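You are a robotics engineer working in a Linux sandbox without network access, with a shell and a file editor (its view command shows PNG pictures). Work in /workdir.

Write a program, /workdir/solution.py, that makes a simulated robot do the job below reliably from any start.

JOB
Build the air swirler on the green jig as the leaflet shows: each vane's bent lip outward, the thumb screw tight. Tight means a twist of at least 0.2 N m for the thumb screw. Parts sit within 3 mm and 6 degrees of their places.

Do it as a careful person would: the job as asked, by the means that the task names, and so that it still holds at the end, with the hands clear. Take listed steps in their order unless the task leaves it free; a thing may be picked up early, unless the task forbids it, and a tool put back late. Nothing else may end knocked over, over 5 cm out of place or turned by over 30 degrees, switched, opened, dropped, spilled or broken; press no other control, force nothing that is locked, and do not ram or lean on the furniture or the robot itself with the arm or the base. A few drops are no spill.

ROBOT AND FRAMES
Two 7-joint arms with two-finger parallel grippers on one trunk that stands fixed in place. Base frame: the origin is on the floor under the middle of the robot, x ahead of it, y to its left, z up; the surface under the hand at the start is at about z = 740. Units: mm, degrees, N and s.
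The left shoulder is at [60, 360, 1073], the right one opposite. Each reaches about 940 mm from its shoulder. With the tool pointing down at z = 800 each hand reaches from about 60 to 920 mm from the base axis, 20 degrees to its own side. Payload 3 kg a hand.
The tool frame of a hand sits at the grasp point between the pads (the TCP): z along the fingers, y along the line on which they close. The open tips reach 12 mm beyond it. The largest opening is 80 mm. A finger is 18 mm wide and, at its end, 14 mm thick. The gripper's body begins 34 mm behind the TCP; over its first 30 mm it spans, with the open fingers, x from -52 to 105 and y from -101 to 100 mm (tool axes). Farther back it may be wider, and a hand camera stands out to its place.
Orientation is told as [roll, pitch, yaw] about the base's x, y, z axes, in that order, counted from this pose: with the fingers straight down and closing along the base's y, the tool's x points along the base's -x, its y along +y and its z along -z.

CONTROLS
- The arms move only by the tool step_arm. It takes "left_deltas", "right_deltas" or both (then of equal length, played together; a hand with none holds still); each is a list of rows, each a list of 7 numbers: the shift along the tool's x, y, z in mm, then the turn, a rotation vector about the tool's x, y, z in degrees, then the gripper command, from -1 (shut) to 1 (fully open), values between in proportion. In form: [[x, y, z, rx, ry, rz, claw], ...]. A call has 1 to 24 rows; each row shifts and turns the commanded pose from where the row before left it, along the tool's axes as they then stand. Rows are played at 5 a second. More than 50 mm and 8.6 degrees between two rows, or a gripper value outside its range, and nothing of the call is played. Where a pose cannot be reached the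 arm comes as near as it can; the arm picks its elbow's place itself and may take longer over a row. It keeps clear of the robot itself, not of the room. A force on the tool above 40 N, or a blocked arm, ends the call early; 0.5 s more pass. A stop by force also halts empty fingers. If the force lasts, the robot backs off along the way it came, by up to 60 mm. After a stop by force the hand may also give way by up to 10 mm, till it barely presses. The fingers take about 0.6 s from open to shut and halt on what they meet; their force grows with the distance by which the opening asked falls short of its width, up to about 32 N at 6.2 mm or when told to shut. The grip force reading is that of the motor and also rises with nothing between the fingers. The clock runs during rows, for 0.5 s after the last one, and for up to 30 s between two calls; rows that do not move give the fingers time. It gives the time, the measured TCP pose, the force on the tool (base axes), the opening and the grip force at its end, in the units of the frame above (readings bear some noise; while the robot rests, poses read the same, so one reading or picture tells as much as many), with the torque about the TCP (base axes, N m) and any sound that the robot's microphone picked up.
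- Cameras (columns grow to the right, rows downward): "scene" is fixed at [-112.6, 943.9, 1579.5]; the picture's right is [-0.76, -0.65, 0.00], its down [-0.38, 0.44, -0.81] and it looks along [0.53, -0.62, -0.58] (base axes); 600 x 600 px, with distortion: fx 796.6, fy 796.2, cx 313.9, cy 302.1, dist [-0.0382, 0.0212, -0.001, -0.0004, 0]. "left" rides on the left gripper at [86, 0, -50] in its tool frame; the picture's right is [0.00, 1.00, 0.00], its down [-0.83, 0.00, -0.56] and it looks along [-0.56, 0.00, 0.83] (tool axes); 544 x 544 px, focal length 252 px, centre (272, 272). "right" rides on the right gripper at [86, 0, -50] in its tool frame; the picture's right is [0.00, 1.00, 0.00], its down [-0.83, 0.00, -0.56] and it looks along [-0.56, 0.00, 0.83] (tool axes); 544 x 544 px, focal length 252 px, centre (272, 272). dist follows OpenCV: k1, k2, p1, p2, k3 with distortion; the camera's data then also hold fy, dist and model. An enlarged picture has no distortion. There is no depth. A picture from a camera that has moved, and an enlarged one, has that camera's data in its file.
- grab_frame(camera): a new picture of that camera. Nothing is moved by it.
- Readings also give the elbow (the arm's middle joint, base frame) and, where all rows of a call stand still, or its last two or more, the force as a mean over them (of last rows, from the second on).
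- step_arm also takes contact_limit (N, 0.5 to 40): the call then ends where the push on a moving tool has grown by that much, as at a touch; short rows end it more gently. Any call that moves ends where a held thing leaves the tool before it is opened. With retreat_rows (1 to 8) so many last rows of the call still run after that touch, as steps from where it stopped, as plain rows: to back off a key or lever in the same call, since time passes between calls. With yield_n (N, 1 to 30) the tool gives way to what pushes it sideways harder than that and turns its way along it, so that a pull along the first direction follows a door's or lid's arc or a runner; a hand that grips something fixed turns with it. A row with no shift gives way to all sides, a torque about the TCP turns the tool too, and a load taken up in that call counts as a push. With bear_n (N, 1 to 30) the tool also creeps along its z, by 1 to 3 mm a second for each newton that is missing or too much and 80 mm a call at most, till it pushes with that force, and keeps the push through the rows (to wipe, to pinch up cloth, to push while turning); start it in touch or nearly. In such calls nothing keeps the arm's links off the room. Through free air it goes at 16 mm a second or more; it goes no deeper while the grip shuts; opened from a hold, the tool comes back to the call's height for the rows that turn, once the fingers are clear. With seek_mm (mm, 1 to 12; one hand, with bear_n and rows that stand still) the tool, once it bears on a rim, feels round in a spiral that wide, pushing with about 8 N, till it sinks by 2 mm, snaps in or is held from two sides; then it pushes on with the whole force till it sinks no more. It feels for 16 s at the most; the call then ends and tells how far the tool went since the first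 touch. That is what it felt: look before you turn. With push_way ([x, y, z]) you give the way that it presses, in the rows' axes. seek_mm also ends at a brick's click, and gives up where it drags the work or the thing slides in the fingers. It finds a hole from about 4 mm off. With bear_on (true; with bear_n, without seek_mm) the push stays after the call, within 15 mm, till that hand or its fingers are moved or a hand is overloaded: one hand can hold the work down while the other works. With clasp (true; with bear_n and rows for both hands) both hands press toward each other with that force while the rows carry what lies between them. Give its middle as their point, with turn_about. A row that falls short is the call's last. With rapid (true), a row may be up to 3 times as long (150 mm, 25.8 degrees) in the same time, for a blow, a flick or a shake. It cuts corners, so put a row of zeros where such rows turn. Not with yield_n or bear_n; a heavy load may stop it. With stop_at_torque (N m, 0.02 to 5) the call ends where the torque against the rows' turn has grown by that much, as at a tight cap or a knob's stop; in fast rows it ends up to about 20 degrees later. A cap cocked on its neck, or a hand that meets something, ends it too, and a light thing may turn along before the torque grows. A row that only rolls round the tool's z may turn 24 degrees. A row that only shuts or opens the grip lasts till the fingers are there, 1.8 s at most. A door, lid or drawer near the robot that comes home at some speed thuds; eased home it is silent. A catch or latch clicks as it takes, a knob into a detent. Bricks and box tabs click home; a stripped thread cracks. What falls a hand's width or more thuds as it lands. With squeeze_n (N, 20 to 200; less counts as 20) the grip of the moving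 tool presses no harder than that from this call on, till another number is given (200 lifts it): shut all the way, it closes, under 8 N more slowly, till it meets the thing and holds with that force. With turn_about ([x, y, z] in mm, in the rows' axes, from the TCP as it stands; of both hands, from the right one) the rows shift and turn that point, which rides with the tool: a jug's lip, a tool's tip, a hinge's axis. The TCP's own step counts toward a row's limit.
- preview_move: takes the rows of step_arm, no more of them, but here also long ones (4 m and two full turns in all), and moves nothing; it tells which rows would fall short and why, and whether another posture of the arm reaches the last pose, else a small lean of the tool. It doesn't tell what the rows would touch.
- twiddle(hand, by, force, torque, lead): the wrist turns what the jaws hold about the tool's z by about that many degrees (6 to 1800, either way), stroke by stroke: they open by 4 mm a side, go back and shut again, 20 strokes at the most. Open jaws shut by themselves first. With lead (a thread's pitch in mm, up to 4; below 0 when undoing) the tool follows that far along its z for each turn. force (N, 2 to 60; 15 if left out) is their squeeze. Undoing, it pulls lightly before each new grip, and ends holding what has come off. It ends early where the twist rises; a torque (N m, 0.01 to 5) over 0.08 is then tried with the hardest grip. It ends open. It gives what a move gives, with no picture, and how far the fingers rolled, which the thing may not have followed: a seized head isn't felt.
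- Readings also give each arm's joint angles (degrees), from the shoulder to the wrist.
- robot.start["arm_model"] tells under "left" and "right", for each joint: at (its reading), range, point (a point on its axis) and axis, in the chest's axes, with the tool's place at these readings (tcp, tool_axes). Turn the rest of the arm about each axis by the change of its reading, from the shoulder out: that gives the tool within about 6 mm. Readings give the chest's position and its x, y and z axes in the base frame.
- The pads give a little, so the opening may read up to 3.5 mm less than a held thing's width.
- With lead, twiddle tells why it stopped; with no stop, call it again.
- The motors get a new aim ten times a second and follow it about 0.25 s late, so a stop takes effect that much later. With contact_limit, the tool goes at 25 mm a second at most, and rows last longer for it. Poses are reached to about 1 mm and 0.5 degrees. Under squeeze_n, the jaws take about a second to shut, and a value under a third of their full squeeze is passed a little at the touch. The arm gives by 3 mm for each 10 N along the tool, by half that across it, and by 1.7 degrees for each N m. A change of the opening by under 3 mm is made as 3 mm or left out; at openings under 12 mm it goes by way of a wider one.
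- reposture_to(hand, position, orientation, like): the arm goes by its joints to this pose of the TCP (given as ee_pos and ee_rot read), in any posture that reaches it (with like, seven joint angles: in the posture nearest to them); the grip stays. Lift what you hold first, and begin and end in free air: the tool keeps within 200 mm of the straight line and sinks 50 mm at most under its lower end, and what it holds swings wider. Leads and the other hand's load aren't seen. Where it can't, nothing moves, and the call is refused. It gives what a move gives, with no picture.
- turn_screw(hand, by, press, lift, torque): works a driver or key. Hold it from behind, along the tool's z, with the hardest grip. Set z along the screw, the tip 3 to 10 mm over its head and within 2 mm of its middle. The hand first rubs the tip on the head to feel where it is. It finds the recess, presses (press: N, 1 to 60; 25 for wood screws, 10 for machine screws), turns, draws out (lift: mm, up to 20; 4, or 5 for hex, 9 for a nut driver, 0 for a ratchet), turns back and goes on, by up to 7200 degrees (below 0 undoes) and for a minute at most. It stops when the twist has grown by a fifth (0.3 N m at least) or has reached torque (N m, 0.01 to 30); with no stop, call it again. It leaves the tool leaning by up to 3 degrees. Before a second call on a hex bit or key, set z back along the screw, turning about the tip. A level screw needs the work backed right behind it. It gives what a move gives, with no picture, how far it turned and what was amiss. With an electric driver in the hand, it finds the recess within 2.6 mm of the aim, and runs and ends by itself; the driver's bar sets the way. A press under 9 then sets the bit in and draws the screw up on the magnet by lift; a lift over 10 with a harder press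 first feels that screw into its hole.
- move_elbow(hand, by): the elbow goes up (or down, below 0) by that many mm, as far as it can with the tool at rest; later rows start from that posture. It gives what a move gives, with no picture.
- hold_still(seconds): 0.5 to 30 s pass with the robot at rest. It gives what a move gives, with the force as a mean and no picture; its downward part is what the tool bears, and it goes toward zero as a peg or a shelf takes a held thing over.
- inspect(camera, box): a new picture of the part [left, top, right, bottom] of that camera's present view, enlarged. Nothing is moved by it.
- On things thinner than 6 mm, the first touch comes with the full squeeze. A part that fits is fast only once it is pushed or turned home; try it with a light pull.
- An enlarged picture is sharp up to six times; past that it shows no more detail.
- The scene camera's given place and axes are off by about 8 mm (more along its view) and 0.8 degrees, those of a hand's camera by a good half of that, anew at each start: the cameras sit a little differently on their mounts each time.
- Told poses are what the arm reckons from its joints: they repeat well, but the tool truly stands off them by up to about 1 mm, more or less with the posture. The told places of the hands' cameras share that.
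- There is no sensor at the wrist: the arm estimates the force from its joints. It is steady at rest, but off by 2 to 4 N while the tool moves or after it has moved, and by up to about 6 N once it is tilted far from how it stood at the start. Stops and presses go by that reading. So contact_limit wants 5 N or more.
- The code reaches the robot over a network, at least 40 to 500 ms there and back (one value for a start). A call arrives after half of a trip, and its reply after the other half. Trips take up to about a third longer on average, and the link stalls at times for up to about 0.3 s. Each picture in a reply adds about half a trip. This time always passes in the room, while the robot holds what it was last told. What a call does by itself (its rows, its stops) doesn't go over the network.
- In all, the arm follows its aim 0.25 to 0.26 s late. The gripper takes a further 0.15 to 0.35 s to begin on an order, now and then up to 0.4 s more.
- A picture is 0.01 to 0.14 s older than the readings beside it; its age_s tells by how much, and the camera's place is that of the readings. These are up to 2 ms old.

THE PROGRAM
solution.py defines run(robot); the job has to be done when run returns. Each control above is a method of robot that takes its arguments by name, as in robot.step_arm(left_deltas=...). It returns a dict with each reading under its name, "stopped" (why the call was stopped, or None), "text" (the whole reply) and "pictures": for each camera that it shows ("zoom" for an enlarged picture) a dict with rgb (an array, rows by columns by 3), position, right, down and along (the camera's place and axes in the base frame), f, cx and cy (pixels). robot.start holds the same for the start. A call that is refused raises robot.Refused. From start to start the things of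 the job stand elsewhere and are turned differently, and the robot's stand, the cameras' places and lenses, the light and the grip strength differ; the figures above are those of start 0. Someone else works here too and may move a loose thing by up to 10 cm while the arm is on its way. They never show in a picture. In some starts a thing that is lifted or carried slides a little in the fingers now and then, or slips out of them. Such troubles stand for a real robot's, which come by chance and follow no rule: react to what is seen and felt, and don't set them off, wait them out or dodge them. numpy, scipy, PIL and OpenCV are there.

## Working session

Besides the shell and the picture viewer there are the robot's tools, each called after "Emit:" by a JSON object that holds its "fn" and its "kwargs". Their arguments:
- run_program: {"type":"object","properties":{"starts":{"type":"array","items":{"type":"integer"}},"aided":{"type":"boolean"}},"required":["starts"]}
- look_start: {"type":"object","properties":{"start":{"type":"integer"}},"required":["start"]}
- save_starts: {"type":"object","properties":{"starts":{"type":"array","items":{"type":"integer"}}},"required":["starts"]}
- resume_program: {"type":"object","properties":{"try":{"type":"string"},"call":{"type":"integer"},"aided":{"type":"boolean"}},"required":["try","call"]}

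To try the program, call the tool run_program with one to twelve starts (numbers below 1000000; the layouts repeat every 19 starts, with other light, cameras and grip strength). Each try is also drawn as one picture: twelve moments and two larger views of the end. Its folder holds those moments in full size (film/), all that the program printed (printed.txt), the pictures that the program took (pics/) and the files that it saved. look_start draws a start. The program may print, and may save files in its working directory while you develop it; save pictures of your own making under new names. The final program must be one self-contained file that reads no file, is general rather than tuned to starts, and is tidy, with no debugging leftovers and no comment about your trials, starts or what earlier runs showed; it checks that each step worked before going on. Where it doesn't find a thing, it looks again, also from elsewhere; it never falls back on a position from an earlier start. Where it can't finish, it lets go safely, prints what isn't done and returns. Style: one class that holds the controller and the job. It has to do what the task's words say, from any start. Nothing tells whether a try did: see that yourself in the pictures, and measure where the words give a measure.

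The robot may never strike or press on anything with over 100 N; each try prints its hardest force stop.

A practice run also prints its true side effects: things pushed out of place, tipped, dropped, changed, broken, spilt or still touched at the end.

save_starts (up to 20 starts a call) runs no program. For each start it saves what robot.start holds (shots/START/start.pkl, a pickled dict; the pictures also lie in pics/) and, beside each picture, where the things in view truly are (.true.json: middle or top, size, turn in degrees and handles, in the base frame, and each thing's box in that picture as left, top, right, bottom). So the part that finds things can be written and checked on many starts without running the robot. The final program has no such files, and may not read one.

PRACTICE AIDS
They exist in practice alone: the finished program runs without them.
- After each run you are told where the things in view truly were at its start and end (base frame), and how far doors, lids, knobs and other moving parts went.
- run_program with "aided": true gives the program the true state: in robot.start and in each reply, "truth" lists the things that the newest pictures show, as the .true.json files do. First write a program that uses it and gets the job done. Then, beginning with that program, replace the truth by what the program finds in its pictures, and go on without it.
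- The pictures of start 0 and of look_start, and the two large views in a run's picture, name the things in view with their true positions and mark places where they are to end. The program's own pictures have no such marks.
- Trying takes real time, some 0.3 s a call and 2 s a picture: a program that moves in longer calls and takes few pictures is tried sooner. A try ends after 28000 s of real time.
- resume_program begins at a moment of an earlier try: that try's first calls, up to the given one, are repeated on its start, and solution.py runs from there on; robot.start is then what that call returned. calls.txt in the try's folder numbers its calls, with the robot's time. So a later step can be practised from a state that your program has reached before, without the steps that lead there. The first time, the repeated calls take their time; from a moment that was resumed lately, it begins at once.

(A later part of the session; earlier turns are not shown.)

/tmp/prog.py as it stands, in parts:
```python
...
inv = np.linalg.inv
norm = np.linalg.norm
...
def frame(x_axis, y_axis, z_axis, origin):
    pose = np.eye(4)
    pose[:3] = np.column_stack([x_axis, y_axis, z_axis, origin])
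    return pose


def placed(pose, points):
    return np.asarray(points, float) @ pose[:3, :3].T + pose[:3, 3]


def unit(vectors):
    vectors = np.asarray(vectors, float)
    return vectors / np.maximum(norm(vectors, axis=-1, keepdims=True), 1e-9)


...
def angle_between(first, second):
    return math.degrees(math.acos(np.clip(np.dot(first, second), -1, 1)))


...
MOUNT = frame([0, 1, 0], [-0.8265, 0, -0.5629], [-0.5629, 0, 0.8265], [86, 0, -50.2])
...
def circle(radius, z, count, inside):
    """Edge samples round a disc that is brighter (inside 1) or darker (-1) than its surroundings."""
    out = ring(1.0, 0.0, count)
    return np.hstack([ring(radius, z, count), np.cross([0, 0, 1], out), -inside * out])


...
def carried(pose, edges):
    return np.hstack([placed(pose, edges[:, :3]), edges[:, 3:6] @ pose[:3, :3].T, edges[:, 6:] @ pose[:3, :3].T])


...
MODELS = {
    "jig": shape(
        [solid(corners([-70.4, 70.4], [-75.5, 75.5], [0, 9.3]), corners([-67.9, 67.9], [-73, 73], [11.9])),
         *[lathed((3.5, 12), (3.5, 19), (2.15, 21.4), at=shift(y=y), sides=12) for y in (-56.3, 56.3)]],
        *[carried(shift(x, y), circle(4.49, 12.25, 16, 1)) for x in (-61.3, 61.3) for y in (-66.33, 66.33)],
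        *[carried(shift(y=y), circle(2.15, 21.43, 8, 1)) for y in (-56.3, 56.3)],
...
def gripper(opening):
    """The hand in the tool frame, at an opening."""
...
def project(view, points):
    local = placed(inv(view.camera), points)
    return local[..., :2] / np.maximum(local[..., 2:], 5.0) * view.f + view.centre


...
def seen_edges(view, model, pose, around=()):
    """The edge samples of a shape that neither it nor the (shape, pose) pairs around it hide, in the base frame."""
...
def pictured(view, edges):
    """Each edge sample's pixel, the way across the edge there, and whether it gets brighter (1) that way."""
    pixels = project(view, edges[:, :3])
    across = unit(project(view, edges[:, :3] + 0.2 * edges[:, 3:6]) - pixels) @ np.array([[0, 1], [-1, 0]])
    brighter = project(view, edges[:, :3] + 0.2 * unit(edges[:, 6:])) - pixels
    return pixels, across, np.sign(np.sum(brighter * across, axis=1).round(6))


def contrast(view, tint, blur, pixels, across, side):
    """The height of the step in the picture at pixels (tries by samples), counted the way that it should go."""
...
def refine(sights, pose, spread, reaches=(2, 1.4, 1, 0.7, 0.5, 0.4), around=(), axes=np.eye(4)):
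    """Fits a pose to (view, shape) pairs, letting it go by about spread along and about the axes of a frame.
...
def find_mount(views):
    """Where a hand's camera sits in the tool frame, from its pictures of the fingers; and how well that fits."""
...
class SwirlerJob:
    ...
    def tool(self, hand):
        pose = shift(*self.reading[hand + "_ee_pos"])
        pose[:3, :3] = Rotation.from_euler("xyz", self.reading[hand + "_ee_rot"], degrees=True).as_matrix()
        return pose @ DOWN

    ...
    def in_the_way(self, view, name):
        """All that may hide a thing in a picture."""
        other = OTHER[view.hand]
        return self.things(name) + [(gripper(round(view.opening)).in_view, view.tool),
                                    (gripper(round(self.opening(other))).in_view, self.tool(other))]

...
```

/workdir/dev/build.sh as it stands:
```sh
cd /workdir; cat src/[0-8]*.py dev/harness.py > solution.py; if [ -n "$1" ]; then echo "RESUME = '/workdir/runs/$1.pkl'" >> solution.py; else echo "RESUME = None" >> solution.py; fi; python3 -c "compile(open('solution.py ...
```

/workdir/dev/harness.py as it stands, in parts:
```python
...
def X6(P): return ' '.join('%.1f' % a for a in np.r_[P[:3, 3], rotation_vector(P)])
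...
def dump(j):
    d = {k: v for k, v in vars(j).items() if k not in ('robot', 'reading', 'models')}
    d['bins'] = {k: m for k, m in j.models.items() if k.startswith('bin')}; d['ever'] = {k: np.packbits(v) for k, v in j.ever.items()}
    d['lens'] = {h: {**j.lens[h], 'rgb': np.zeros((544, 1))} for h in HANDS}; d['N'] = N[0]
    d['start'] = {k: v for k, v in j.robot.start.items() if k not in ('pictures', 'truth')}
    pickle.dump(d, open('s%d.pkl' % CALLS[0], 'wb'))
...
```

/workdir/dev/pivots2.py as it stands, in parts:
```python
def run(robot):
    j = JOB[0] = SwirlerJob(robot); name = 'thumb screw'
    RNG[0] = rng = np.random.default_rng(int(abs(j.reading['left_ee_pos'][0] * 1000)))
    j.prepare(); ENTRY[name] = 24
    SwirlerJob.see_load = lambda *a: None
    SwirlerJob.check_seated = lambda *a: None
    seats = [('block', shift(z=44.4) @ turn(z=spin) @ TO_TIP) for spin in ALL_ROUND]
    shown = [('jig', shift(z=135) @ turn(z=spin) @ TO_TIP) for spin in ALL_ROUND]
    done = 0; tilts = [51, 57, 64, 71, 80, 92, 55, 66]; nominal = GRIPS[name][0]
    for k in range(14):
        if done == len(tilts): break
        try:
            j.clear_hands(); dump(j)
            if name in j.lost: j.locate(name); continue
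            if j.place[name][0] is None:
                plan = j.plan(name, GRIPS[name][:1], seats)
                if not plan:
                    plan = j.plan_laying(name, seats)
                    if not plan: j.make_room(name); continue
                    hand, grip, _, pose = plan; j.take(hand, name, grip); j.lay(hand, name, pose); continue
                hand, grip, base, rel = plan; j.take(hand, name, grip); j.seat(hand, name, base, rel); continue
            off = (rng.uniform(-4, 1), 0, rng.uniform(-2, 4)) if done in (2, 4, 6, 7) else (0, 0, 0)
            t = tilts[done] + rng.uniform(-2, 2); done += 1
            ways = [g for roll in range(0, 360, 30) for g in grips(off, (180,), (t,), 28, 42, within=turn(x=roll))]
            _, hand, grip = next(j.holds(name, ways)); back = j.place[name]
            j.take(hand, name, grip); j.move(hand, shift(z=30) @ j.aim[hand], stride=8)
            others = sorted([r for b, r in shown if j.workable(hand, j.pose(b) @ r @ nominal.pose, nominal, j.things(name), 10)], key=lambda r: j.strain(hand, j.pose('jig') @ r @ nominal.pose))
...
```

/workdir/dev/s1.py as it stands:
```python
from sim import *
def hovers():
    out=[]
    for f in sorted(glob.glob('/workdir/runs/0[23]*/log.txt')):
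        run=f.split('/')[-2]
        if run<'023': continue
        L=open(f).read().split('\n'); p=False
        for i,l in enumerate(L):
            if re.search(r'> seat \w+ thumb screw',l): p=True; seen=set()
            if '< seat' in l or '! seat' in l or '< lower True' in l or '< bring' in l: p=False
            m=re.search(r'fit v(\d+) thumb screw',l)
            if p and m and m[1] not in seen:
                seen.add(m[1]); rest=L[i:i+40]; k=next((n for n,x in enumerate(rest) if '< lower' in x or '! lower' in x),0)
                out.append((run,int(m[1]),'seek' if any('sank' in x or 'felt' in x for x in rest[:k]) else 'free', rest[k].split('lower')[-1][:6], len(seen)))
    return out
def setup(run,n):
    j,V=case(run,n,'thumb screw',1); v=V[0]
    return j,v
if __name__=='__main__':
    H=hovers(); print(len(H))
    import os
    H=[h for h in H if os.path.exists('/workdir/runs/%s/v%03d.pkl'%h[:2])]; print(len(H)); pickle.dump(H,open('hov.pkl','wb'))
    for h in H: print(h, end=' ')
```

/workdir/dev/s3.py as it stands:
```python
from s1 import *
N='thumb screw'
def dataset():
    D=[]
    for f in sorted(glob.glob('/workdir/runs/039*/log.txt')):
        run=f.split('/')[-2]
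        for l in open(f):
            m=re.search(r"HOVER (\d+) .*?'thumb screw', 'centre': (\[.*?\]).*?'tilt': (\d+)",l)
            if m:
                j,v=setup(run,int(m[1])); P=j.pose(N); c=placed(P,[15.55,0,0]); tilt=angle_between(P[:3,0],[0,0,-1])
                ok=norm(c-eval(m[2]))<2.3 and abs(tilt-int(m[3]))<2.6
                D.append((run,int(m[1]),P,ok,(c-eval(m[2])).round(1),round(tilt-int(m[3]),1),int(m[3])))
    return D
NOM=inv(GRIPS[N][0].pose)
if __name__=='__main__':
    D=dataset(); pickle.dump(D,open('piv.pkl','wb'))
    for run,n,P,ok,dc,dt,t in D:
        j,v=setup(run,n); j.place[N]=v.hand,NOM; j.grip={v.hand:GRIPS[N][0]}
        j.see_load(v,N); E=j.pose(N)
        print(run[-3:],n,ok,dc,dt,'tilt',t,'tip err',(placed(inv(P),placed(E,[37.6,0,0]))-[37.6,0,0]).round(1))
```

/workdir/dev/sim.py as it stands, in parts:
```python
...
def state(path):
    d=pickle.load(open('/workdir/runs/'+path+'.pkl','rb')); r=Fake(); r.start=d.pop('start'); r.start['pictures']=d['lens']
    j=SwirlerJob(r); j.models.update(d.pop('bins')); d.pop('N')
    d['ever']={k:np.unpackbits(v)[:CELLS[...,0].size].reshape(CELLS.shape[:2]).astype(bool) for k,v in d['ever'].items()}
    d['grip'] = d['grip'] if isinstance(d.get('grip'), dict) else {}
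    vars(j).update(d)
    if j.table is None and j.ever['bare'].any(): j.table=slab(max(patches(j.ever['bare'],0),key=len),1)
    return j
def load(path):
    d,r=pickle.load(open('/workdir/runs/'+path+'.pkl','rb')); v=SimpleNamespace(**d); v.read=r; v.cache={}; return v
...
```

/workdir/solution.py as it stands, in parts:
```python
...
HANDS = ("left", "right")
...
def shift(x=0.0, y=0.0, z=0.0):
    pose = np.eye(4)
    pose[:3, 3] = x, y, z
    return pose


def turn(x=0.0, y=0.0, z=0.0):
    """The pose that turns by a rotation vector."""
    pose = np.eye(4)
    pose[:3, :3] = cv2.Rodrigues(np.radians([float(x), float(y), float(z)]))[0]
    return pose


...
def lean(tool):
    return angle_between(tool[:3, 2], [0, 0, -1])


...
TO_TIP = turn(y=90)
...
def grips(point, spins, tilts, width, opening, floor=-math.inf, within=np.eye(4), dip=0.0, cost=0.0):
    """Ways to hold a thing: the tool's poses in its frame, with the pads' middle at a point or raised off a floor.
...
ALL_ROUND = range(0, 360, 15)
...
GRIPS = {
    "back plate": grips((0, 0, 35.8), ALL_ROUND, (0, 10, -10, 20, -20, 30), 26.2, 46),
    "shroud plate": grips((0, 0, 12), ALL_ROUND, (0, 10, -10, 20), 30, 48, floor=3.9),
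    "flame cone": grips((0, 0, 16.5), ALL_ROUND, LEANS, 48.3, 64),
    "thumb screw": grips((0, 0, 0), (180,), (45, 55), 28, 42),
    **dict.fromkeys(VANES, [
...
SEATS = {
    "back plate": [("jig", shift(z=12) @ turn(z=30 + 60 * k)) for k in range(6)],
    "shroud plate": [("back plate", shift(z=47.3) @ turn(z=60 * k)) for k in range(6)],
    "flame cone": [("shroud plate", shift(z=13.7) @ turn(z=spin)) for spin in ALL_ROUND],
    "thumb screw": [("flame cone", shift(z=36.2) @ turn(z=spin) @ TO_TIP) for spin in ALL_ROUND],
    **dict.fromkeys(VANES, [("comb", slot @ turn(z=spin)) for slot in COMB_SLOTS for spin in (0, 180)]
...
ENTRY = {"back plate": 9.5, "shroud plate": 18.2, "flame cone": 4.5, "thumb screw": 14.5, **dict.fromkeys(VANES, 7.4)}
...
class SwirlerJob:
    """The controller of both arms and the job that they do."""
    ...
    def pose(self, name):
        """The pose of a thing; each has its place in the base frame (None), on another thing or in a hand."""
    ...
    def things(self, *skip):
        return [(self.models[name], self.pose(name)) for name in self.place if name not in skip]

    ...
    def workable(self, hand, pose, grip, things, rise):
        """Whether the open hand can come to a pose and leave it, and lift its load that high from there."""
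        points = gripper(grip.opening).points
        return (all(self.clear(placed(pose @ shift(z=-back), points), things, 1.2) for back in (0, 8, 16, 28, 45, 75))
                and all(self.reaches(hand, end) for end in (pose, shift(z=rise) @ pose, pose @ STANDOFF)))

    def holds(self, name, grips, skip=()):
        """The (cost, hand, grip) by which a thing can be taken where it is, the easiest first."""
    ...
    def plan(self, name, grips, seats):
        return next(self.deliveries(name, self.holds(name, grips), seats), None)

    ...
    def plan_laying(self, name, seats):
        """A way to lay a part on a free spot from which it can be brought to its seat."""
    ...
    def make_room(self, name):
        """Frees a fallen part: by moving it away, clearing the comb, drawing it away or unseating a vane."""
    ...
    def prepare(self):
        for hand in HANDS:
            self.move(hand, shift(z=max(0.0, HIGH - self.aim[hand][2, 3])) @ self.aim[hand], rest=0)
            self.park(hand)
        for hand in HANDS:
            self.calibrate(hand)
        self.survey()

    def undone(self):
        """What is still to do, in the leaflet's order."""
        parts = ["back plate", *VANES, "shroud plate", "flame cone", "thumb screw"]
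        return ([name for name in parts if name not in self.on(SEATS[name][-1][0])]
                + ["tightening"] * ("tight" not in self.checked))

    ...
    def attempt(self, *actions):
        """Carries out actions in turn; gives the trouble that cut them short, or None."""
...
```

Emit:
{"fn": "run_program", "kwargs": {"starts": [152,155,158,162,163,124], "aided": true}}

```text
start 152: the program ran to its end; ended at 633 s after 280 calls; force stops 0; side effects: none; picture: runs/040_start152/film.png
truly, at the start (base frame, mm): back plate middle [502.0, 135.0, 773.0], turned 143.0 degrees; swirl vane middle [482.0, -109.0, 769.0], turned 25.0 degrees; swirl vane middle [497.0, -141.0, 769.0], turned 25.0 degrees; swirl vane middle [513.0, -174.0, 769.0], turned 25.0 degrees; swirl vane middle [528.0, -206.0, 769.0], turned 25.0 degrees; swirl vane middle [543.0, -239.0, 769.0], turned 25.0 degrees; swirl vane middle [559.0, -271.0, 769.0], turned 25.0 degrees; shroud plate middle [577.0, 441.0, 747.0], turned 116.0 degrees; flame cone middle [773.0, -108.0, 750.0], turned -2.0 degrees; thumb screw middle [793.0, 106.0, 754.0], turned -111.0 degrees; vane comb middle [518.0, -194.0, 745.0], turned -65.0 degrees; screw block middle [720.0, -250.0, 754.0], turned -90.0 degrees; swirler leaflet middle [941.0, 87.0, 873.0], turned -86.0 degrees
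truly, at the end (base frame, mm): back plate middle [502.0, 135.0, 773.0], turned 143.0 degrees; swirl vane middle [482.0, -109.0, 769.0], turned 25.0 degrees; swirl vane middle [497.0, -141.0, 769.0], turned 25.0 degrees; swirl vane middle [513.0, -174.0, 769.0], turned 25.0 degrees; swirl vane middle [528.0, -206.0, 769.0], turned 25.0 degrees; swirl vane middle [543.0, -239.0, 769.0], turned 25.0 degrees; swirl vane middle [559.0, -271.0, 769.0], turned 25.0 degrees; shroud plate middle [577.0, 441.0, 747.0], turned 116.0 degrees; flame cone middle [773.0, -108.0, 750.0], turned -2.0 degrees; thumb screw middle [498.0, -16.0, 753.0], turned 0.0 degrees; vane comb middle [518.0, -194.0, 745.0], turned -65.0 degrees; screw block middle [720.0, -250.0, 754.0], turned -90.0 degrees; parts bin middle [940.0, 490.0, 800.0], turned -87.0 degrees; swirler leaflet middle [941.0, 87.0, 873.0], turned -86.0 degrees

start 155: the program ran to its end; ended at 586 s after 278 calls; force stops 0; side effects: none; picture: runs/040_start155/film.png
truly, at the start (base frame, mm): back plate middle [744.0, 212.0, 773.0], turned -78.0 degrees; swirl vane middle [653.0, -132.0, 769.0], turned 16.0 degrees; swirl vane middle [663.0, -167.0, 769.0], turned 16.0 degrees; swirl vane middle [673.0, -202.0, 769.0], turned 16.0 degrees; swirl vane middle [683.0, -236.0, 769.0], turned 16.0 degrees; swirl vane middle [693.0, -271.0, 769.0], turned 16.0 degrees; swirl vane middle [703.0, -305.0, 769.0], turned 16.0 degrees; shroud plate middle [781.0, 438.0, 747.0], turned 48.0 degrees; flame cone middle [610.0, 64.0, 750.0], turned 116.0 degrees; thumb screw middle [676.0, -56.0, 754.0], turned 92.0 degrees; vane comb middle [675.0, -223.0, 745.0], turned -74.0 degrees; screw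 block middle [820.0, -250.0, 754.0], turned -90.0 degrees
truly, at the end (base frame, mm): back plate middle [744.0, 212.0, 773.0], turned -78.0 degrees; swirl vane middle [653.0, -132.0, 769.0], turned 16.0 degrees; swirl vane middle [663.0, -167.0, 769.0], turned 16.0 degrees; swirl vane middle [673.0, -202.0, 769.0], turned 16.0 degrees; swirl vane middle [683.0, -236.0, 769.0], turned 16.0 degrees; swirl vane middle [693.0, -271.0, 769.0], turned 16.0 degrees; swirl vane middle [703.0, -305.0, 769.0], turned 16.0 degrees; shroud plate middle [781.0, 438.0, 747.0], turned 48.0 degrees; flame cone middle [610.0, 64.0, 750.0], turned 116.0 degrees; thumb screw middle [530.0, -46.0, 753.0], turned 0.0 degrees; vane comb middle [675.0, -223.0, 745.0], turned -74.0 degrees; screw block middle [820.0, -250.0, 754.0], turned -90.0 degrees; parts bin middle [1040.0, -450.0, 800.0], turned -94.0 degrees

start 158: the program ran to its end; ended at 630 s after 280 calls; force stops 0; side effects: none; picture: runs/040_start158/film.png
truly, at the start (base frame, mm): back plate middle [534.0, 48.0, 773.0], turned -143.0 degrees; swirl vane middle [685.0, -115.0, 769.0], turned -27.0 degrees; swirl vane middle [669.0, -147.0, 769.0], turned -27.0 degrees; swirl vane middle [653.0, -179.0, 769.0], turned -27.0 degrees; swirl vane middle [637.0, -211.0, 769.0], turned -27.0 degrees; swirl vane middle [621.0, -243.0, 769.0], turned -27.0 degrees; swirl vane middle [604.0, -275.0, 769.0], turned -27.0 degrees; shroud plate middle [671.0, 411.0, 747.0], turned -9.0 degrees; flame cone middle [872.0, -24.0, 750.0], turned -9.0 degrees; thumb screw middle [860.0, -127.0, 754.0], turned -177.0 degrees; vane comb middle [640.0, -196.0, 745.0], turned -117.0 degrees; screw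 block middle [820.0, -200.0, 754.0], turned -90.0 degrees
truly, at the end (base frame, mm): back plate middle [534.0, 48.0, 773.0], turned -143.0 degrees; swirl vane middle [685.0, -115.0, 769.0], turned -27.0 degrees; swirl vane middle [669.0, -147.0, 769.0], turned -27.0 degrees; swirl vane middle [653.0, -179.0, 769.0], turned -27.0 degrees; swirl vane middle [637.0, -211.0, 769.0], turned -27.0 degrees; swirl vane middle [621.0, -243.0, 769.0], turned -27.0 degrees; swirl vane middle [604.0, -275.0, 769.0], turned -27.0 degrees; shroud plate middle [671.0, 411.0, 747.0], turned -9.0 degrees; flame cone middle [872.0, -24.0, 750.0], turned -9.0 degrees; thumb screw middle [532.0, -134.0, 753.0], turned 0.0 degrees; vane comb middle [640.0, -196.0, 745.0], turned -117.0 degrees; screw block middle [820.0, -200.0, 754.0], turned -90.0 degrees; parts bin middle [1040.0, -400.0, 800.0], turned -94.0 degrees

start 162: the program ran to its end; ended at 584 s after 272 calls; force stops 0; side effects: none; picture: runs/040_start162/film.png
truly, at the start (base frame, mm): back plate middle [538.0, 142.0, 773.0], turned 86.0 degrees; swirl vane middle [626.0, -111.0, 769.0], turned 7.0 degrees; swirl vane middle [630.0, -147.0, 769.0], turned 7.0 degrees; swirl vane middle [634.0, -182.0, 769.0], turned 7.0 degrees; swirl vane middle [638.0, -218.0, 769.0], turned 7.0 degrees; swirl vane middle [643.0, -254.0, 769.0], turned 7.0 degrees; swirl vane middle [647.0, -290.0, 769.0], turned 7.0 degrees; shroud plate middle [633.0, 385.0, 747.0], turned 23.0 degrees; flame cone middle [571.0, -6.0, 750.0], turned -75.0 degrees; thumb screw middle [696.0, -403.0, 754.0], turned 147.0 degrees; vane comb middle [633.0, -203.0, 745.0], turned -83.0 degrees; screw block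 middle [770.0, -250.0, 754.0], turned -90.0 degrees
truly, at the end (base frame, mm): back plate middle [538.0, 142.0, 773.0], turned 86.0 degrees; swirl vane middle [626.0, -111.0, 769.0], turned 7.0 degrees; swirl vane middle [630.0, -147.0, 769.0], turned 7.0 degrees; swirl vane middle [634.0, -182.0, 769.0], turned 7.0 degrees; swirl vane middle [638.0, -218.0, 769.0], turned 7.0 degrees; swirl vane middle [643.0, -254.0, 769.0], turned 7.0 degrees; swirl vane middle [647.0, -290.0, 769.0], turned 7.0 degrees; shroud plate middle [633.0, 385.0, 747.0], turned 23.0 degrees; flame cone middle [571.0, -6.0, 750.0], turned -75.0 degrees; thumb screw middle [523.0, -375.0, 754.0], turned 45.0 degrees; vane comb middle [633.0, -203.0, 745.0], turned -83.0 degrees; screw block middle [770.0, -250.0, 754.0], turned -90.0 degrees; parts bin middle [990.0, 490.0, 800.0], turned -87.0 degrees

start 163: the program ran to its end; ended at 615 s after 283 calls; force stops 0; side effects: none; picture: runs/040_start163/film.png
truly, at the start (base frame, mm): back plate middle [531.0, 173.0, 773.0], turned -122.0 degrees; swirl vane middle [638.0, -142.0, 769.0], turned -7.0 degrees; swirl vane middle [634.0, -177.0, 769.0], turned -7.0 degrees; swirl vane middle [629.0, -213.0, 769.0], turned -7.0 degrees; swirl vane middle [625.0, -249.0, 769.0], turned -7.0 degrees; swirl vane middle [621.0, -285.0, 769.0], turned -7.0 degrees; swirl vane middle [617.0, -320.0, 769.0], turned -7.0 degrees; shroud plate middle [503.0, 416.0, 747.0], turned -177.0 degrees; flame cone middle [886.0, -250.0, 750.0], turned 16.0 degrees; thumb screw middle [548.0, -89.0, 754.0], turned -172.0 degrees; vane comb middle [623.0, -233.0, 745.0], turned -97.0 degrees; swirler leaflet middle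 [924.0, 82.0, 873.0], turned -81.0 degrees; screw block middle [720.0, -250.0, 754.0], turned -90.0 degrees
truly, at the end (base frame, mm): back plate middle [531.0, 173.0, 773.0], turned -122.0 degrees; swirl vane middle [638.0, -142.0, 769.0], turned -7.0 degrees; swirl vane middle [634.0, -177.0, 769.0], turned -7.0 degrees; swirl vane middle [629.0, -213.0, 769.0], turned -7.0 degrees; swirl vane middle [625.0, -249.0, 769.0], turned -7.0 degrees; swirl vane middle [621.0, -285.0, 769.0], turned -7.0 degrees; swirl vane middle [617.0, -320.0, 769.0], turned -7.0 degrees; shroud plate middle [503.0, 416.0, 747.0], turned -177.0 degrees; flame cone middle [886.0, -250.0, 750.0], turned 16.0 degrees; thumb screw middle [483.0, -70.0, 754.0], turned -90.0 degrees; vane comb middle [623.0, -233.0, 745.0], turned -97.0 degrees; screw block middle [720.0, -250.0, 754.0], turned -90.0 degrees; parts bin middle [940.0, -450.0, 800.0], turned -94.0 degrees

start 124: the program ran to its end; ended at 610 s after 288 calls; force stops 0; side effects: none; picture: runs/040_start124/film.png
truly, at the start (base frame, mm): back plate middle [538.0, 142.0, 773.0], turned 86.0 degrees; swirl vane middle [626.0, -111.0, 769.0], turned 7.0 degrees; swirl vane middle [630.0, -147.0, 769.0], turned 7.0 degrees; swirl vane middle [634.0, -182.0, 769.0], turned 7.0 degrees; swirl vane middle [638.0, -218.0, 769.0], turned 7.0 degrees; swirl vane middle [643.0, -254.0, 769.0], turned 7.0 degrees; swirl vane middle [647.0, -290.0, 769.0], turned 7.0 degrees; shroud plate middle [633.0, 385.0, 747.0], turned 23.0 degrees; flame cone middle [571.0, -6.0, 750.0], turned -75.0 degrees; thumb screw middle [696.0, -403.0, 754.0], turned 147.0 degrees; vane comb middle [633.0,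 -203.0, 745.0], turned -83.0 degrees; screw block middle [770.0, -250.0, 754.0], turned -90.0 degrees
truly, at the end (base frame, mm): back plate middle [538.0, 142.0, 773.0], turned 86.0 degrees; swirl vane middle [626.0, -111.0, 769.0], turned 7.0 degrees; swirl vane middle [630.0, -147.0, 769.0], turned 7.0 degrees; swirl vane middle [634.0, -182.0, 769.0], turned 7.0 degrees; swirl vane middle [638.0, -218.0, 769.0], turned 7.0 degrees; swirl vane middle [643.0, -254.0, 769.0], turned 7.0 degrees; swirl vane middle [647.0, -290.0, 769.0], turned 7.0 degrees; shroud plate middle [633.0, 385.0, 747.0], turned 23.0 degrees; flame cone middle [571.0, -6.0, 750.0], turned -75.0 degrees; thumb screw middle [519.0, -409.0, 753.0], turned 45.0 degrees; vane comb middle [633.0, -203.0, 745.0], turned -83.0 degrees; screw block middle [770.0, -250.0, 754.0], turned -90.0 degrees; parts bin middle [990.0, 490.0, 800.0], turned -87.0 degrees
```

```bash
cd /workdir/runs; grep -c HOVER 040*/log.txt; grep -E "^ +[0-9]+ c" 040_start155/log.txt | sed -n '/> seat/,$p' | head -42 | cut -c1-170
```

```text
040_start124/log.txt:0
040_start152/log.txt:0
040_start155/log.txt:0
040_start158/log.txt:0
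040_start162/log.txt:0
040_start163/log.txt:0
```

```bash
cd /workdir/runs; grep -E "^ +[0-9]+ c" 040_start155/log.txt | sed -n '/< survey/,$p' | grep -vE "offset|eased" | head -30 | cut -c1-170; grep -E "^ +[0-9]+ c" 040_start155/log.txt | grep -E "> |ERR" | tail -12 | cut -c1-150;  grep -n "def free_seats" -A6 ../src/30_world.py
```

```text
  482 c228 > locate thumb screw
  508 c245 > clear_hands
  508 c245 > plan_laying thumb screw [24]
  508 c245 > make_room thumb screw
  508 c245 > move_away thumb screw
  508 c245 > take left thumb screw grip<0 -0 3 h-0 l0>
  548 c253 > set_aside left thumb screw [520.  -59.8]
  548 c253 > lay left thumb screw <530 -60 754 h90 l0>
  558 c260 > lose thumb screw
  558 c260 > clear_hands
  560 c261 > locate thumb screw
  586 c278 > clear_hands
36:    def free_seats(self, name):
37-        """The (base, pose on it) pairs where a part can go now."""
38-        taken = [self.place[other] for other in VANES if other != name and other in self.place]
39-        return [(base, relative) for base, relative in SEATS[name]
40-                if base in ("jig", "comb") or base in self.place and self.place[base][0] is not None
41-                if not any(base == under and norm((relative - slot)[:3, 3]) < 1 for under, slot in taken)]
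42-
```

```bash
cd /workdir/dev; python3 - <<'EOF'
s=open('pivots2.py').read()
s=s.replace("j.prepare(); ENTRY[name] = 24","j.prepare()\n    for _ in range(6):\n        if 'back plate' in j.undone(): j.attempt(j.clear_hands, j.next_step)")
s=s.replace("[('block', shift(z=44.4)","[('back plate', shift(z=97.2)").replace("shift(z=135)","shift(z=145)").replace("range(14)","range(13)")
s=s.replace("    SwirlerJob.check_seated = lambda *a: None\n","    SwirlerJob.check_seated = lambda *a: None\n    SwirlerJob.look_before_taking = lambda s, h, n, f=SwirlerJob.look_before_taking: s.pose(n) if s.place[n][0] else f(s, h, n)\n")
s=s.replace("if not plan: j.make_room(name); continue","if not plan:\n                        if k > 3: break\n                        j.make_room(name); continue")
open('pivots2.py','w').write(s)
EOF
cat > s5.py <<'EOF'
from sim import *
name='thumb screw'; nominal=GRIPS[name][0]
for run in ('152','155','158','162','163'):
    S=sorted(glob.glob('/workdir/runs/040_start%s/s*.pkl'%run),key=lambda p:int(p.split('/s')[-1][:-4])); j=state(S[0][14:-4])
    j.place['back plate']=SEATS['back plate'][0]
    seats=[('back plate', shift(z=97.2) @ turn(z=spin) @ TO_TIP) for spin in ALL_ROUND]
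    print(run, bool(j.plan(name,GRIPS[name][:1],seats)), bool(j.plan_laying(name,seats)), end=' ')
    j.place[name]=seats[0]
    for t in (51,64,80,92):
        ways = [g for roll in range(0, 360, 30) for g in grips((-2,0,2), (180,), (t,), 28, 42, within=turn(x=roll))]
        h=next(j.holds(name,ways),None); print(t,h and (h[1], round(lean(j.pose(name)@h[2].pose))),end=' ')
    print([sum(j.workable(hand, j.pose('jig') @ shift(z=145) @ turn(z=spin) @ TO_TIP @ nominal.pose, nominal, j.things(name), 10) for spin in ALL_ROUND) for hand in HANDS])
EOF
OMP_NUM_THREADS=1 python3 s5.py; cd ..; sh dev/build.sh; cat dev/pivots2.py >> solution.py; python3 -c "compile(open('solution.py').read(),'s','exec')"
```

```text
152 False True 51 ('left', 39) 64 ('left', 26) 80 ('left', 10) 92 ('right', 2) [6, 7]
155 False True 51 ('left', 39) 64 ('left', 26) 80 ('left', 10) 92 ('left', 2) [9, 8]
158 False True 51 ('left', 39) 64 ('left', 26) 80 ('left', 10) 92 ('left', 2) [9, 9]
162 False True 51 ('left', 39) 64 ('left', 26) 80 ('left', 10) 92 ('left', 2) [7, 8]
163 False True 51 ('left', 39) 64 ('left', 26) 80 ('left', 10) 92 ('right', 2) [6, 7]
```

Emit:
{"fn": "run_program", "kwargs": {"starts": [152,155,158,163,124], "aided": true}}

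```text
start 152: the program ran to its end; ended at 494 s after 283 calls; force stops 0; side effects: none; picture: runs/041_start152/film.png
truly, at the start (base frame, mm): back plate middle [502.0, 135.0, 773.0], turned 143.0 degrees; swirl vane middle [482.0, -109.0, 769.0], turned 25.0 degrees; swirl vane middle [497.0, -141.0, 769.0], turned 25.0 degrees; swirl vane middle [513.0, -174.0, 769.0], turned 25.0 degrees; swirl vane middle [528.0, -206.0, 769.0], turned 25.0 degrees; swirl vane middle [543.0, -239.0, 769.0], turned 25.0 degrees; swirl vane middle [559.0, -271.0, 769.0], turned 25.0 degrees; shroud plate middle [577.0, 441.0, 747.0], turned 116.0 degrees; flame cone middle [773.0, -108.0, 750.0], turned -2.0 degrees; thumb screw middle [793.0, 106.0, 754.0], turned -111.0 degrees; vane comb middle [518.0, -194.0, 745.0], turned -65.0 degrees; screw block middle [720.0, -250.0, 754.0], turned -90.0 degrees; swirler leaflet middle [941.0, 87.0, 873.0], turned -86.0 degrees
truly, at the end (base frame, mm): back plate middle [650.0, 19.0, 785.0], turned 150.0 degrees; swirl vane middle [482.0, -109.0, 769.0], turned 25.0 degrees; swirl vane middle [497.0, -141.0, 769.0], turned 25.0 degrees; swirl vane middle [513.0, -174.0, 769.0], turned 25.0 degrees; swirl vane middle [528.0, -206.0, 769.0], turned 25.0 degrees; swirl vane middle [543.0, -239.0, 769.0], turned 25.0 degrees; swirl vane middle [559.0, -271.0, 769.0], turned 25.0 degrees; shroud plate middle [577.0, 441.0, 747.0], turned 116.0 degrees; flame cone middle [773.0, -108.0, 750.0], turned -2.0 degrees; thumb screw middle [650.0, 19.0, 834.0], turned -95.0 degrees; vane comb middle [518.0, -194.0, 745.0], turned -65.0 degrees; screw block middle [720.0, -250.0, 754.0], turned -90.0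 degrees; swirler leaflet middle [941.0, 87.0, 873.0], turned -86.0 degrees; parts bin middle [940.0, 490.0, 800.0], turned -87.0 degrees

start 155: the program ran to its end; ended at 440 s after 283 calls; force stops 0; side effects: none; picture: runs/041_start155/film.png
truly, at the start (base frame, mm): back plate middle [744.0, 212.0, 773.0], turned -78.0 degrees; swirl vane middle [653.0, -132.0, 769.0], turned 16.0 degrees; swirl vane middle [663.0, -167.0, 769.0], turned 16.0 degrees; swirl vane middle [673.0, -202.0, 769.0], turned 16.0 degrees; swirl vane middle [683.0, -236.0, 769.0], turned 16.0 degrees; swirl vane middle [693.0, -271.0, 769.0], turned 16.0 degrees; swirl vane middle [703.0, -305.0, 769.0], turned 16.0 degrees; shroud plate middle [781.0, 438.0, 747.0], turned 48.0 degrees; flame cone middle [610.0, 64.0, 750.0], turned 116.0 degrees; thumb screw middle [676.0, -56.0, 754.0], turned 92.0 degrees; vane comb middle [675.0, -223.0, 745.0], turned -74.0 degrees; screw block middle [820.0, -250.0, 754.0], turned -90.0 degrees
truly, at the end (base frame, mm): back plate middle [750.0, 20.0, 785.0], turned -90.0 degrees; swirl vane middle [653.0, -132.0, 769.0], turned 16.0 degrees; swirl vane middle [663.0, -167.0, 769.0], turned 16.0 degrees; swirl vane middle [673.0, -202.0, 769.0], turned 16.0 degrees; swirl vane middle [683.0, -236.0, 769.0], turned 16.0 degrees; swirl vane middle [693.0, -271.0, 769.0], turned 16.0 degrees; swirl vane middle [703.0, -305.0, 769.0], turned 16.0 degrees; shroud plate middle [781.0, 438.0, 747.0], turned 48.0 degrees; flame cone middle [610.0, 64.0, 750.0], turned 116.0 degrees; thumb screw middle [750.0, 20.0, 834.0], turned 107.0 degrees; swirler leaflet middle [1017.0, 114.0, 873.0], turned -88.0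 degrees; vane comb middle [675.0, -223.0, 745.0], turned -74.0 degrees; screw block middle [820.0, -250.0, 754.0], turned -90.0 degrees; parts bin middle [1040.0, -450.0, 800.0], turned -94.0 degrees

start 158: the program ran to its end; ended at 557 s after 322 calls; force stops 0; side effects: none; picture: runs/041_start158/film.png
truly, at the start (base frame, mm): back plate middle [534.0, 48.0, 773.0], turned -143.0 degrees; swirl vane middle [685.0, -115.0, 769.0], turned -27.0 degrees; swirl vane middle [669.0, -147.0, 769.0], turned -27.0 degrees; swirl vane middle [653.0, -179.0, 769.0], turned -27.0 degrees; swirl vane middle [637.0, -211.0, 769.0], turned -27.0 degrees; swirl vane middle [621.0, -243.0, 769.0], turned -27.0 degrees; swirl vane middle [604.0, -275.0, 769.0], turned -27.0 degrees; shroud plate middle [671.0, 411.0, 747.0], turned -9.0 degrees; flame cone middle [872.0, -24.0, 750.0], turned -9.0 degrees; thumb screw middle [860.0, -127.0, 754.0], turned -177.0 degrees; vane comb middle [640.0, -196.0, 745.0], turned -117.0 degrees; screw block middle [820.0, -200.0, 754.0], turned -90.0 degrees
truly, at the end (base frame, mm): back plate middle [751.0, 70.0, 785.0], turned -150.0 degrees; swirl vane middle [685.0, -115.0, 769.0], turned -27.0 degrees; swirl vane middle [669.0, -147.0, 769.0], turned -27.0 degrees; swirl vane middle [653.0, -179.0, 769.0], turned -27.0 degrees; swirl vane middle [637.0, -211.0, 769.0], turned -27.0 degrees; swirl vane middle [621.0, -243.0, 769.0], turned -27.0 degrees; swirl vane middle [604.0, -275.0, 769.0], turned -27.0 degrees; shroud plate middle [671.0, 411.0, 747.0], turned -9.0 degrees; flame cone middle [530.0, -92.0, 750.0], turned -99.0 degrees; thumb screw middle [751.0, 70.0, 834.0], turned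 131.0 degrees; swirler leaflet middle [1043.0, -49.0, 873.0], turned -90.0 degrees; screw block middle [820.0, -200.0, 754.0], turned -90.0 degrees; vane comb middle [640.0, -196.0, 745.0], turned -117.0 degrees; parts bin middle [1040.0, -400.0, 800.0], turned -94.0 degrees

start 163: the program ran to its end; ended at 450 s after 275 calls; force stops 0; side effects: none; picture: runs/041_start163/film.png
truly, at the start (base frame, mm): back plate middle [531.0, 173.0, 773.0], turned -122.0 degrees; swirl vane middle [638.0, -142.0, 769.0], turned -7.0 degrees; swirl vane middle [634.0, -177.0, 769.0], turned -7.0 degrees; swirl vane middle [629.0, -213.0, 769.0], turned -7.0 degrees; swirl vane middle [625.0, -249.0, 769.0], turned -7.0 degrees; swirl vane middle [621.0, -285.0, 769.0], turned -7.0 degrees; swirl vane middle [617.0, -320.0, 769.0], turned -7.0 degrees; shroud plate middle [503.0, 416.0, 747.0], turned -177.0 degrees; flame cone middle [886.0, -250.0, 750.0], turned 16.0 degrees; thumb screw middle [548.0, -89.0, 754.0], turned -172.0 degrees; vane comb middle [623.0, -233.0, 745.0], turned -97.0 degrees; swirler leaflet middle [924.0, 82.0, 873.0], turned -81.0 degrees; screw block middle [720.0, -250.0, 754.0], turned -90.0 degrees
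truly, at the end (base frame, mm): back plate middle [650.0, 20.0, 785.0], turned -150.0 degrees; swirl vane middle [638.0, -142.0, 769.0], turned -7.0 degrees; swirl vane middle [634.0, -177.0, 769.0], turned -7.0 degrees; swirl vane middle [629.0, -213.0, 769.0], turned -7.0 degrees; swirl vane middle [625.0, -249.0, 769.0], turned -7.0 degrees; swirl vane middle [621.0, -285.0, 769.0], turned -7.0 degrees; swirl vane middle [617.0, -320.0, 769.0], turned -7.0 degrees; shroud plate middle [503.0, 416.0, 747.0], turned -177.0 degrees; flame cone middle [886.0, -250.0, 750.0], turned 16.0 degrees; thumb screw middle [650.0, 20.0, 834.0], turned 120.0 degrees; vane comb middle [623.0, -233.0, 745.0], turned -97.0 degrees; screw block middle [720.0, -250.0, 754.0], turned -90.0 degrees; swirler leaflet middle [924.0, 82.0, 873.0], turned -81.0 degrees; parts bin middle [940.0, 490.0, 800.0], turned -87.0 degrees

start 124: the program ran to its end; ended at 448 s after 285 calls; force stops 0; side effects: none; picture: runs/041_start124/film.png
truly, at the start (base frame, mm): back plate middle [538.0, 142.0, 773.0], turned 86.0 degrees; swirl vane middle [626.0, -111.0, 769.0], turned 7.0 degrees; swirl vane middle [630.0, -147.0, 769.0], turned 7.0 degrees; swirl vane middle [634.0, -182.0, 769.0], turned 7.0 degrees; swirl vane middle [638.0, -218.0, 769.0], turned 7.0 degrees; swirl vane middle [643.0, -254.0, 769.0], turned 7.0 degrees; swirl vane middle [647.0, -290.0, 769.0], turned 7.0 degrees; shroud plate middle [633.0, 385.0, 747.0], turned 23.0 degrees; flame cone middle [571.0, -6.0, 750.0], turned -75.0 degrees; thumb screw middle [696.0, -403.0, 754.0], turned 147.0 degrees; vane comb middle [633.0, -203.0, 745.0], turned -83.0 degrees; screw block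 middle [770.0, -250.0, 754.0], turned -90.0 degrees
truly, at the end (base frame, mm): back plate middle [700.0, 20.0, 785.0], turned 90.0 degrees; swirl vane middle [626.0, -111.0, 769.0], turned 7.0 degrees; swirl vane middle [630.0, -147.0, 769.0], turned 7.0 degrees; swirl vane middle [634.0, -182.0, 769.0], turned 7.0 degrees; swirl vane middle [638.0, -218.0, 769.0], turned 7.0 degrees; swirl vane middle [643.0, -254.0, 769.0], turned 7.0 degrees; swirl vane middle [647.0, -290.0, 769.0], turned 7.0 degrees; shroud plate middle [633.0, 385.0, 747.0], turned 23.0 degrees; flame cone middle [571.0, -6.0, 750.0], turned -75.0 degrees; thumb screw middle [700.0, 20.0, 834.0], turned 107.0 degrees; vane comb middle [633.0, -203.0, 745.0], turned -83.0 degrees; screw block middle [770.0, -250.0, 754.0], turned -90.0 degrees; swirler leaflet middle [1009.0, 6.0, 873.0], turned -90.0 degrees; parts bin middle [990.0, -450.0, 800.0], turned -94.0 degrees
```

```bash
cd /workdir/dev; sed -i "s#runs/039\*/log.txt')#runs/039*/log.txt')+glob.glob('/workdir/runs/041*/log.txt')#" s3.py; cat > s6.py <<'EOF'
from s3 import *
D=dataset(); print([(d[0][-7:],d[1],d[4].tolist(),d[5]) for d in D if not d[3]])
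C=[]
def light(j,v):
    return SimpleNamespace(rgb=v.rgb,f=v.f,centre=v.centre,hand=v.hand,tool=v.tool,camera=v.camera,opening=v.opening,cache={}), [(m,p) for m,p in j.in_the_way(v,N) if m.radius>90 and norm(p[:3,3]-v.tool[:3,3])<1]
for run,n,P,ok,*_ in D:
    j,v=setup(run,n); P=inv(v.tool)@P; P=P@turn(x=math.degrees(math.atan2(P[1,2],P[1,1])))
    piv=math.degrees(math.atan2(P[2,0],P[0,0])-math.atan2(NOM[2,0],NOM[0,0]))
    if ok: C.append(('%s/%d'%(run,n),*light(j,v),v.tool@NOM,v.tool@P,piv))
for run,n,kind,res,k in pickle.load(open('hov.pkl','rb')):
    if k==1:
        j,v=setup(run,n); C.append(('%s/%d'%(run,n),*light(j,v),j.pose(N),j.pose(N),0.))
def raw(run,n,opening,mount=MOUNT):
    d=json.load(open('/workdir/runs/%s/pics/%s_zoom.json'%(run,n))); cam=frame(unit(d['right']),unit(d['down']),unit(d['along']),d['position']); tool=cam@inv(MOUNT)
    return SimpleNamespace(rgb=cv2.imread('/workdir/runs/%s/pics/%s_zoom.png'%(run,n))[...,::-1].copy(),f=d['f'],centre=np.array([d['cx'],d['cy']])-.5,hand='left',tool=tool,camera=tool@mount,opening=opening,cache={})
m,q=find_mount([raw('035_start160',n,o) for n,o in (('009',3),('011',80),('012',80))]); print(q,X6(inv(MOUNT)@m))
v=raw('035_start160','292',26.3,m); C.append(('160',v,[(gripper(26).in_view,v.tool)],v.tool@NOM,v.tool@NOM,99.))
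pickle.dump(C,open('cases.pkl','wb')); print(len(C), sorted(round(c[-1]) for c in C if c[-1]), NOM.round(2))
EOF
OMP_NUM_THREADS=1 python3 s6.py
cat > s7.py <<'EOF'
from s3 import *
C=pickle.load(open('cases.pkl','rb'))
T=MODELS[N]
def mk(rings,outline=0):
    return SimpleNamespace(**{**vars(T),'marks':np.vstack([carried(TO_TIP,circle(r,z,n,0)) for r,z,n in rings]),'outline':outline,'tint':'light'})
M2=mk(((13.2,-6.5,60),(14,-5.7,60),(14,5.2,60),(13.2,6,60),(7.8,6,40),(7.8,15.4,40)))
def err(P,E):
    t=placed(inv(P),placed(E,[37.6,0,0]))-[37.6,0,0]; return np.r_[t,angle_between(P[:3,0],E[:3,0])]
if __name__=='__main__':
    R=[]
    for tag,v,around,start,P,piv in C[:-1]:
        E,q=refine([(v,M2)],P,[3,1,3,1,8,1],(1,.7,.5,.4,.4),around,P); R.append([piv,q,*err(P,E),*X6(inv(P)@E)[[0,2,4]]]); v.cache={}
    R=np.array(R)
    for lo,hi in ((-50,-25),(-25,-4),(-4,4),(4,16),(16,30),(30,60)):
        r=R[(R[:,0]>=lo)&(R[:,0]<hi)]; print(lo,hi,len(r),'mean',r[:,1:].mean(0).round(2),'sd',r[:,1:].std(0).round(2),'max',np.abs(r[:,4]).max().round(1))
EOF
OMP_NUM_THREADS=1 python3 s7.py
```

```text
[('tart158', 45, [-1.6, -1.4, -0.9], -0.1)]
0.819327731092437 [-0.1  1.7  3.7 -0.  -0.5  0.2]
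135 [-44, -44, -43, -41, -41, -40, -32, -31, -30, -29, -29, -28, -23, -23, -22, -21, -20, -19, -18, -18, -17, -16, -16, -16, -16, -16, -15, -15, -13, -13, -12, -9, -9, -9, -8, -8, -8, -7, -2, -1, 0, 0, 0, 0, 0, 0, 0, 0, 0, 0, 4, 5, 5, 7, 9, 10, 10, 10, 10, 10, 10, 13, 13, 14, 17, 18, 19, 20, 20, 21, 21, 21, 22, 22, 25, 25, 25, 26, 28, 33, 34, 36, 36, 36, 46, 47, 48, 48, 48, 99] [[ 0.71 -0.    0.71  0.  ]
 [-0.   -1.   -0.   -0.  ]
 [ 0.71 -0.   -0.71  3.25]
 [ 0.    0.    0.    1.  ]]
-50 -25 12 mean [ 0.88  0.94 -0.04 -1.46  1.43  0.96 -0.53  1.4 ] sd [0.03 0.4  0.08 0.29 0.41 0.4  0.26 0.41] max 1.9
-25 -4 26 mean [ 0.87  0.02 -0.03 -0.05  0.8   0.03  0.41  0.7 ] sd [0.05 0.27 0.15 0.66 0.58 0.26 0.38 0.65] max 1.5
-4 4 57 mean [ 0.87  0.    0.03 -0.31  0.45  0.   -0.51 -0.31] sd [0.03 0.18 0.13 0.74 0.26 0.18 0.79 0.36] max 2.6
4 16 14 mean [ 0.76 -0.28  0.02 -0.24  1.13 -0.26 -0.76 -0.79] sd [0.09 0.23 0.1  0.83 0.64 0.22 1.26 0.99] max 1.7
16 30 15 mean [ 0.72 -0.32 -0.02 -0.33  0.69 -0.32 -0.63 -0.47] sd [0.08 0.31 0.14 1.44 0.53 0.31 1.59 0.71] max 2.6
30 60 10 mean [ 0.76 -0.42  0.06  0.19  1.13 -0.41 -0.42 -0.92] sd [0.04 0.36 0.1  0.77 0.7  0.35 0.44 0.93] max 1.4
```

```bash
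cd /workdir/dev; cat > s8.py <<'EOF'
from s7 import *
RINGS=[(13.2,-6.5,60),(14,-5.7,60),(14,5.2,60),(13.2,6,60),(7.8,6,40),(7.8,15.4,40),(3.8,35.5,16),(2.3,37.6,12)]
g=np.arange(-1,1.01,.2)
A=np.zeros((len(RINGS),len(g),len(g))); Wt=np.zeros(len(RINGS))
for tag,v,around,start,P,piv in C[:-1]:
    E,q=refine([(v,M2)],P,[.5,1,.4,1,.4,1],(.7,.5,.4),around,P)
    for i,(r,z,n) in enumerate(RINGS):
        m=mk([(r,z,n)],None); e=seen_edges(v,m,E,around)
        if len(e)<5: continue
        ax=E[:3,0]; rad=e[:,:3]-E[:3,3]; rad=unit(rad-np.outer(rad@ax,ax))
        _,across,side=pictured(v,e)
        pts=e[None,None,:,:3]+g[:,None,None,None]*rad+g[None,:,None,None]*ax
        st=contrast(v,'light',1,project(v,pts.reshape(-1,len(e),3)),across,side)
        A[i]+=(st/(st+15)).sum(1).reshape(len(g),-1); Wt[i]+=len(e)
    v.cache={}
for i,r in enumerate(RINGS):
    a=A[i]/Wt[i]; k=np.unravel_index(a.argmax(),a.shape); print(r,int(Wt[i]),'dr %.1f dz %.1f'%(g[k[0]],g[k[1]]),'peak %.2f at0 %.2f min %.2f'%(a.max(),a[5,5],a.min()))
EOF
OMP_NUM_THREADS=1 python3 s8.py
```

```text
(13.2, -6.5, 60) 3089 dr -0.8 dz -0.4 peak 0.73 at0 0.72 min 0.27
(14, -5.7, 60) 2298 dr -1.0 dz -0.8 peak 0.75 at0 0.66 min 0.20
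(14, 5.2, 60) 2853 dr -0.6 dz 1.0 peak 0.65 at0 0.52 min 0.25
(13.2, 6, 60) 4181 dr 0.2 dz 0.2 peak 0.70 at0 0.65 min 0.29
(7.8, 6, 40) 1780 dr 0.2 dz 0.2 peak 0.50 at0 0.45 min 0.23
(7.8, 15.4, 40) 3514 dr 0.2 dz -0.0 peak 0.74 at0 0.74 min 0.24
(3.8, 35.5, 16) 986 dr 0.2 dz -0.0 peak 0.64 at0 0.63 min 0.34
(2.3, 37.6, 12) 914 dr 0.2 dz -0.2 peak 0.73 at0 0.71 min 0.24
```

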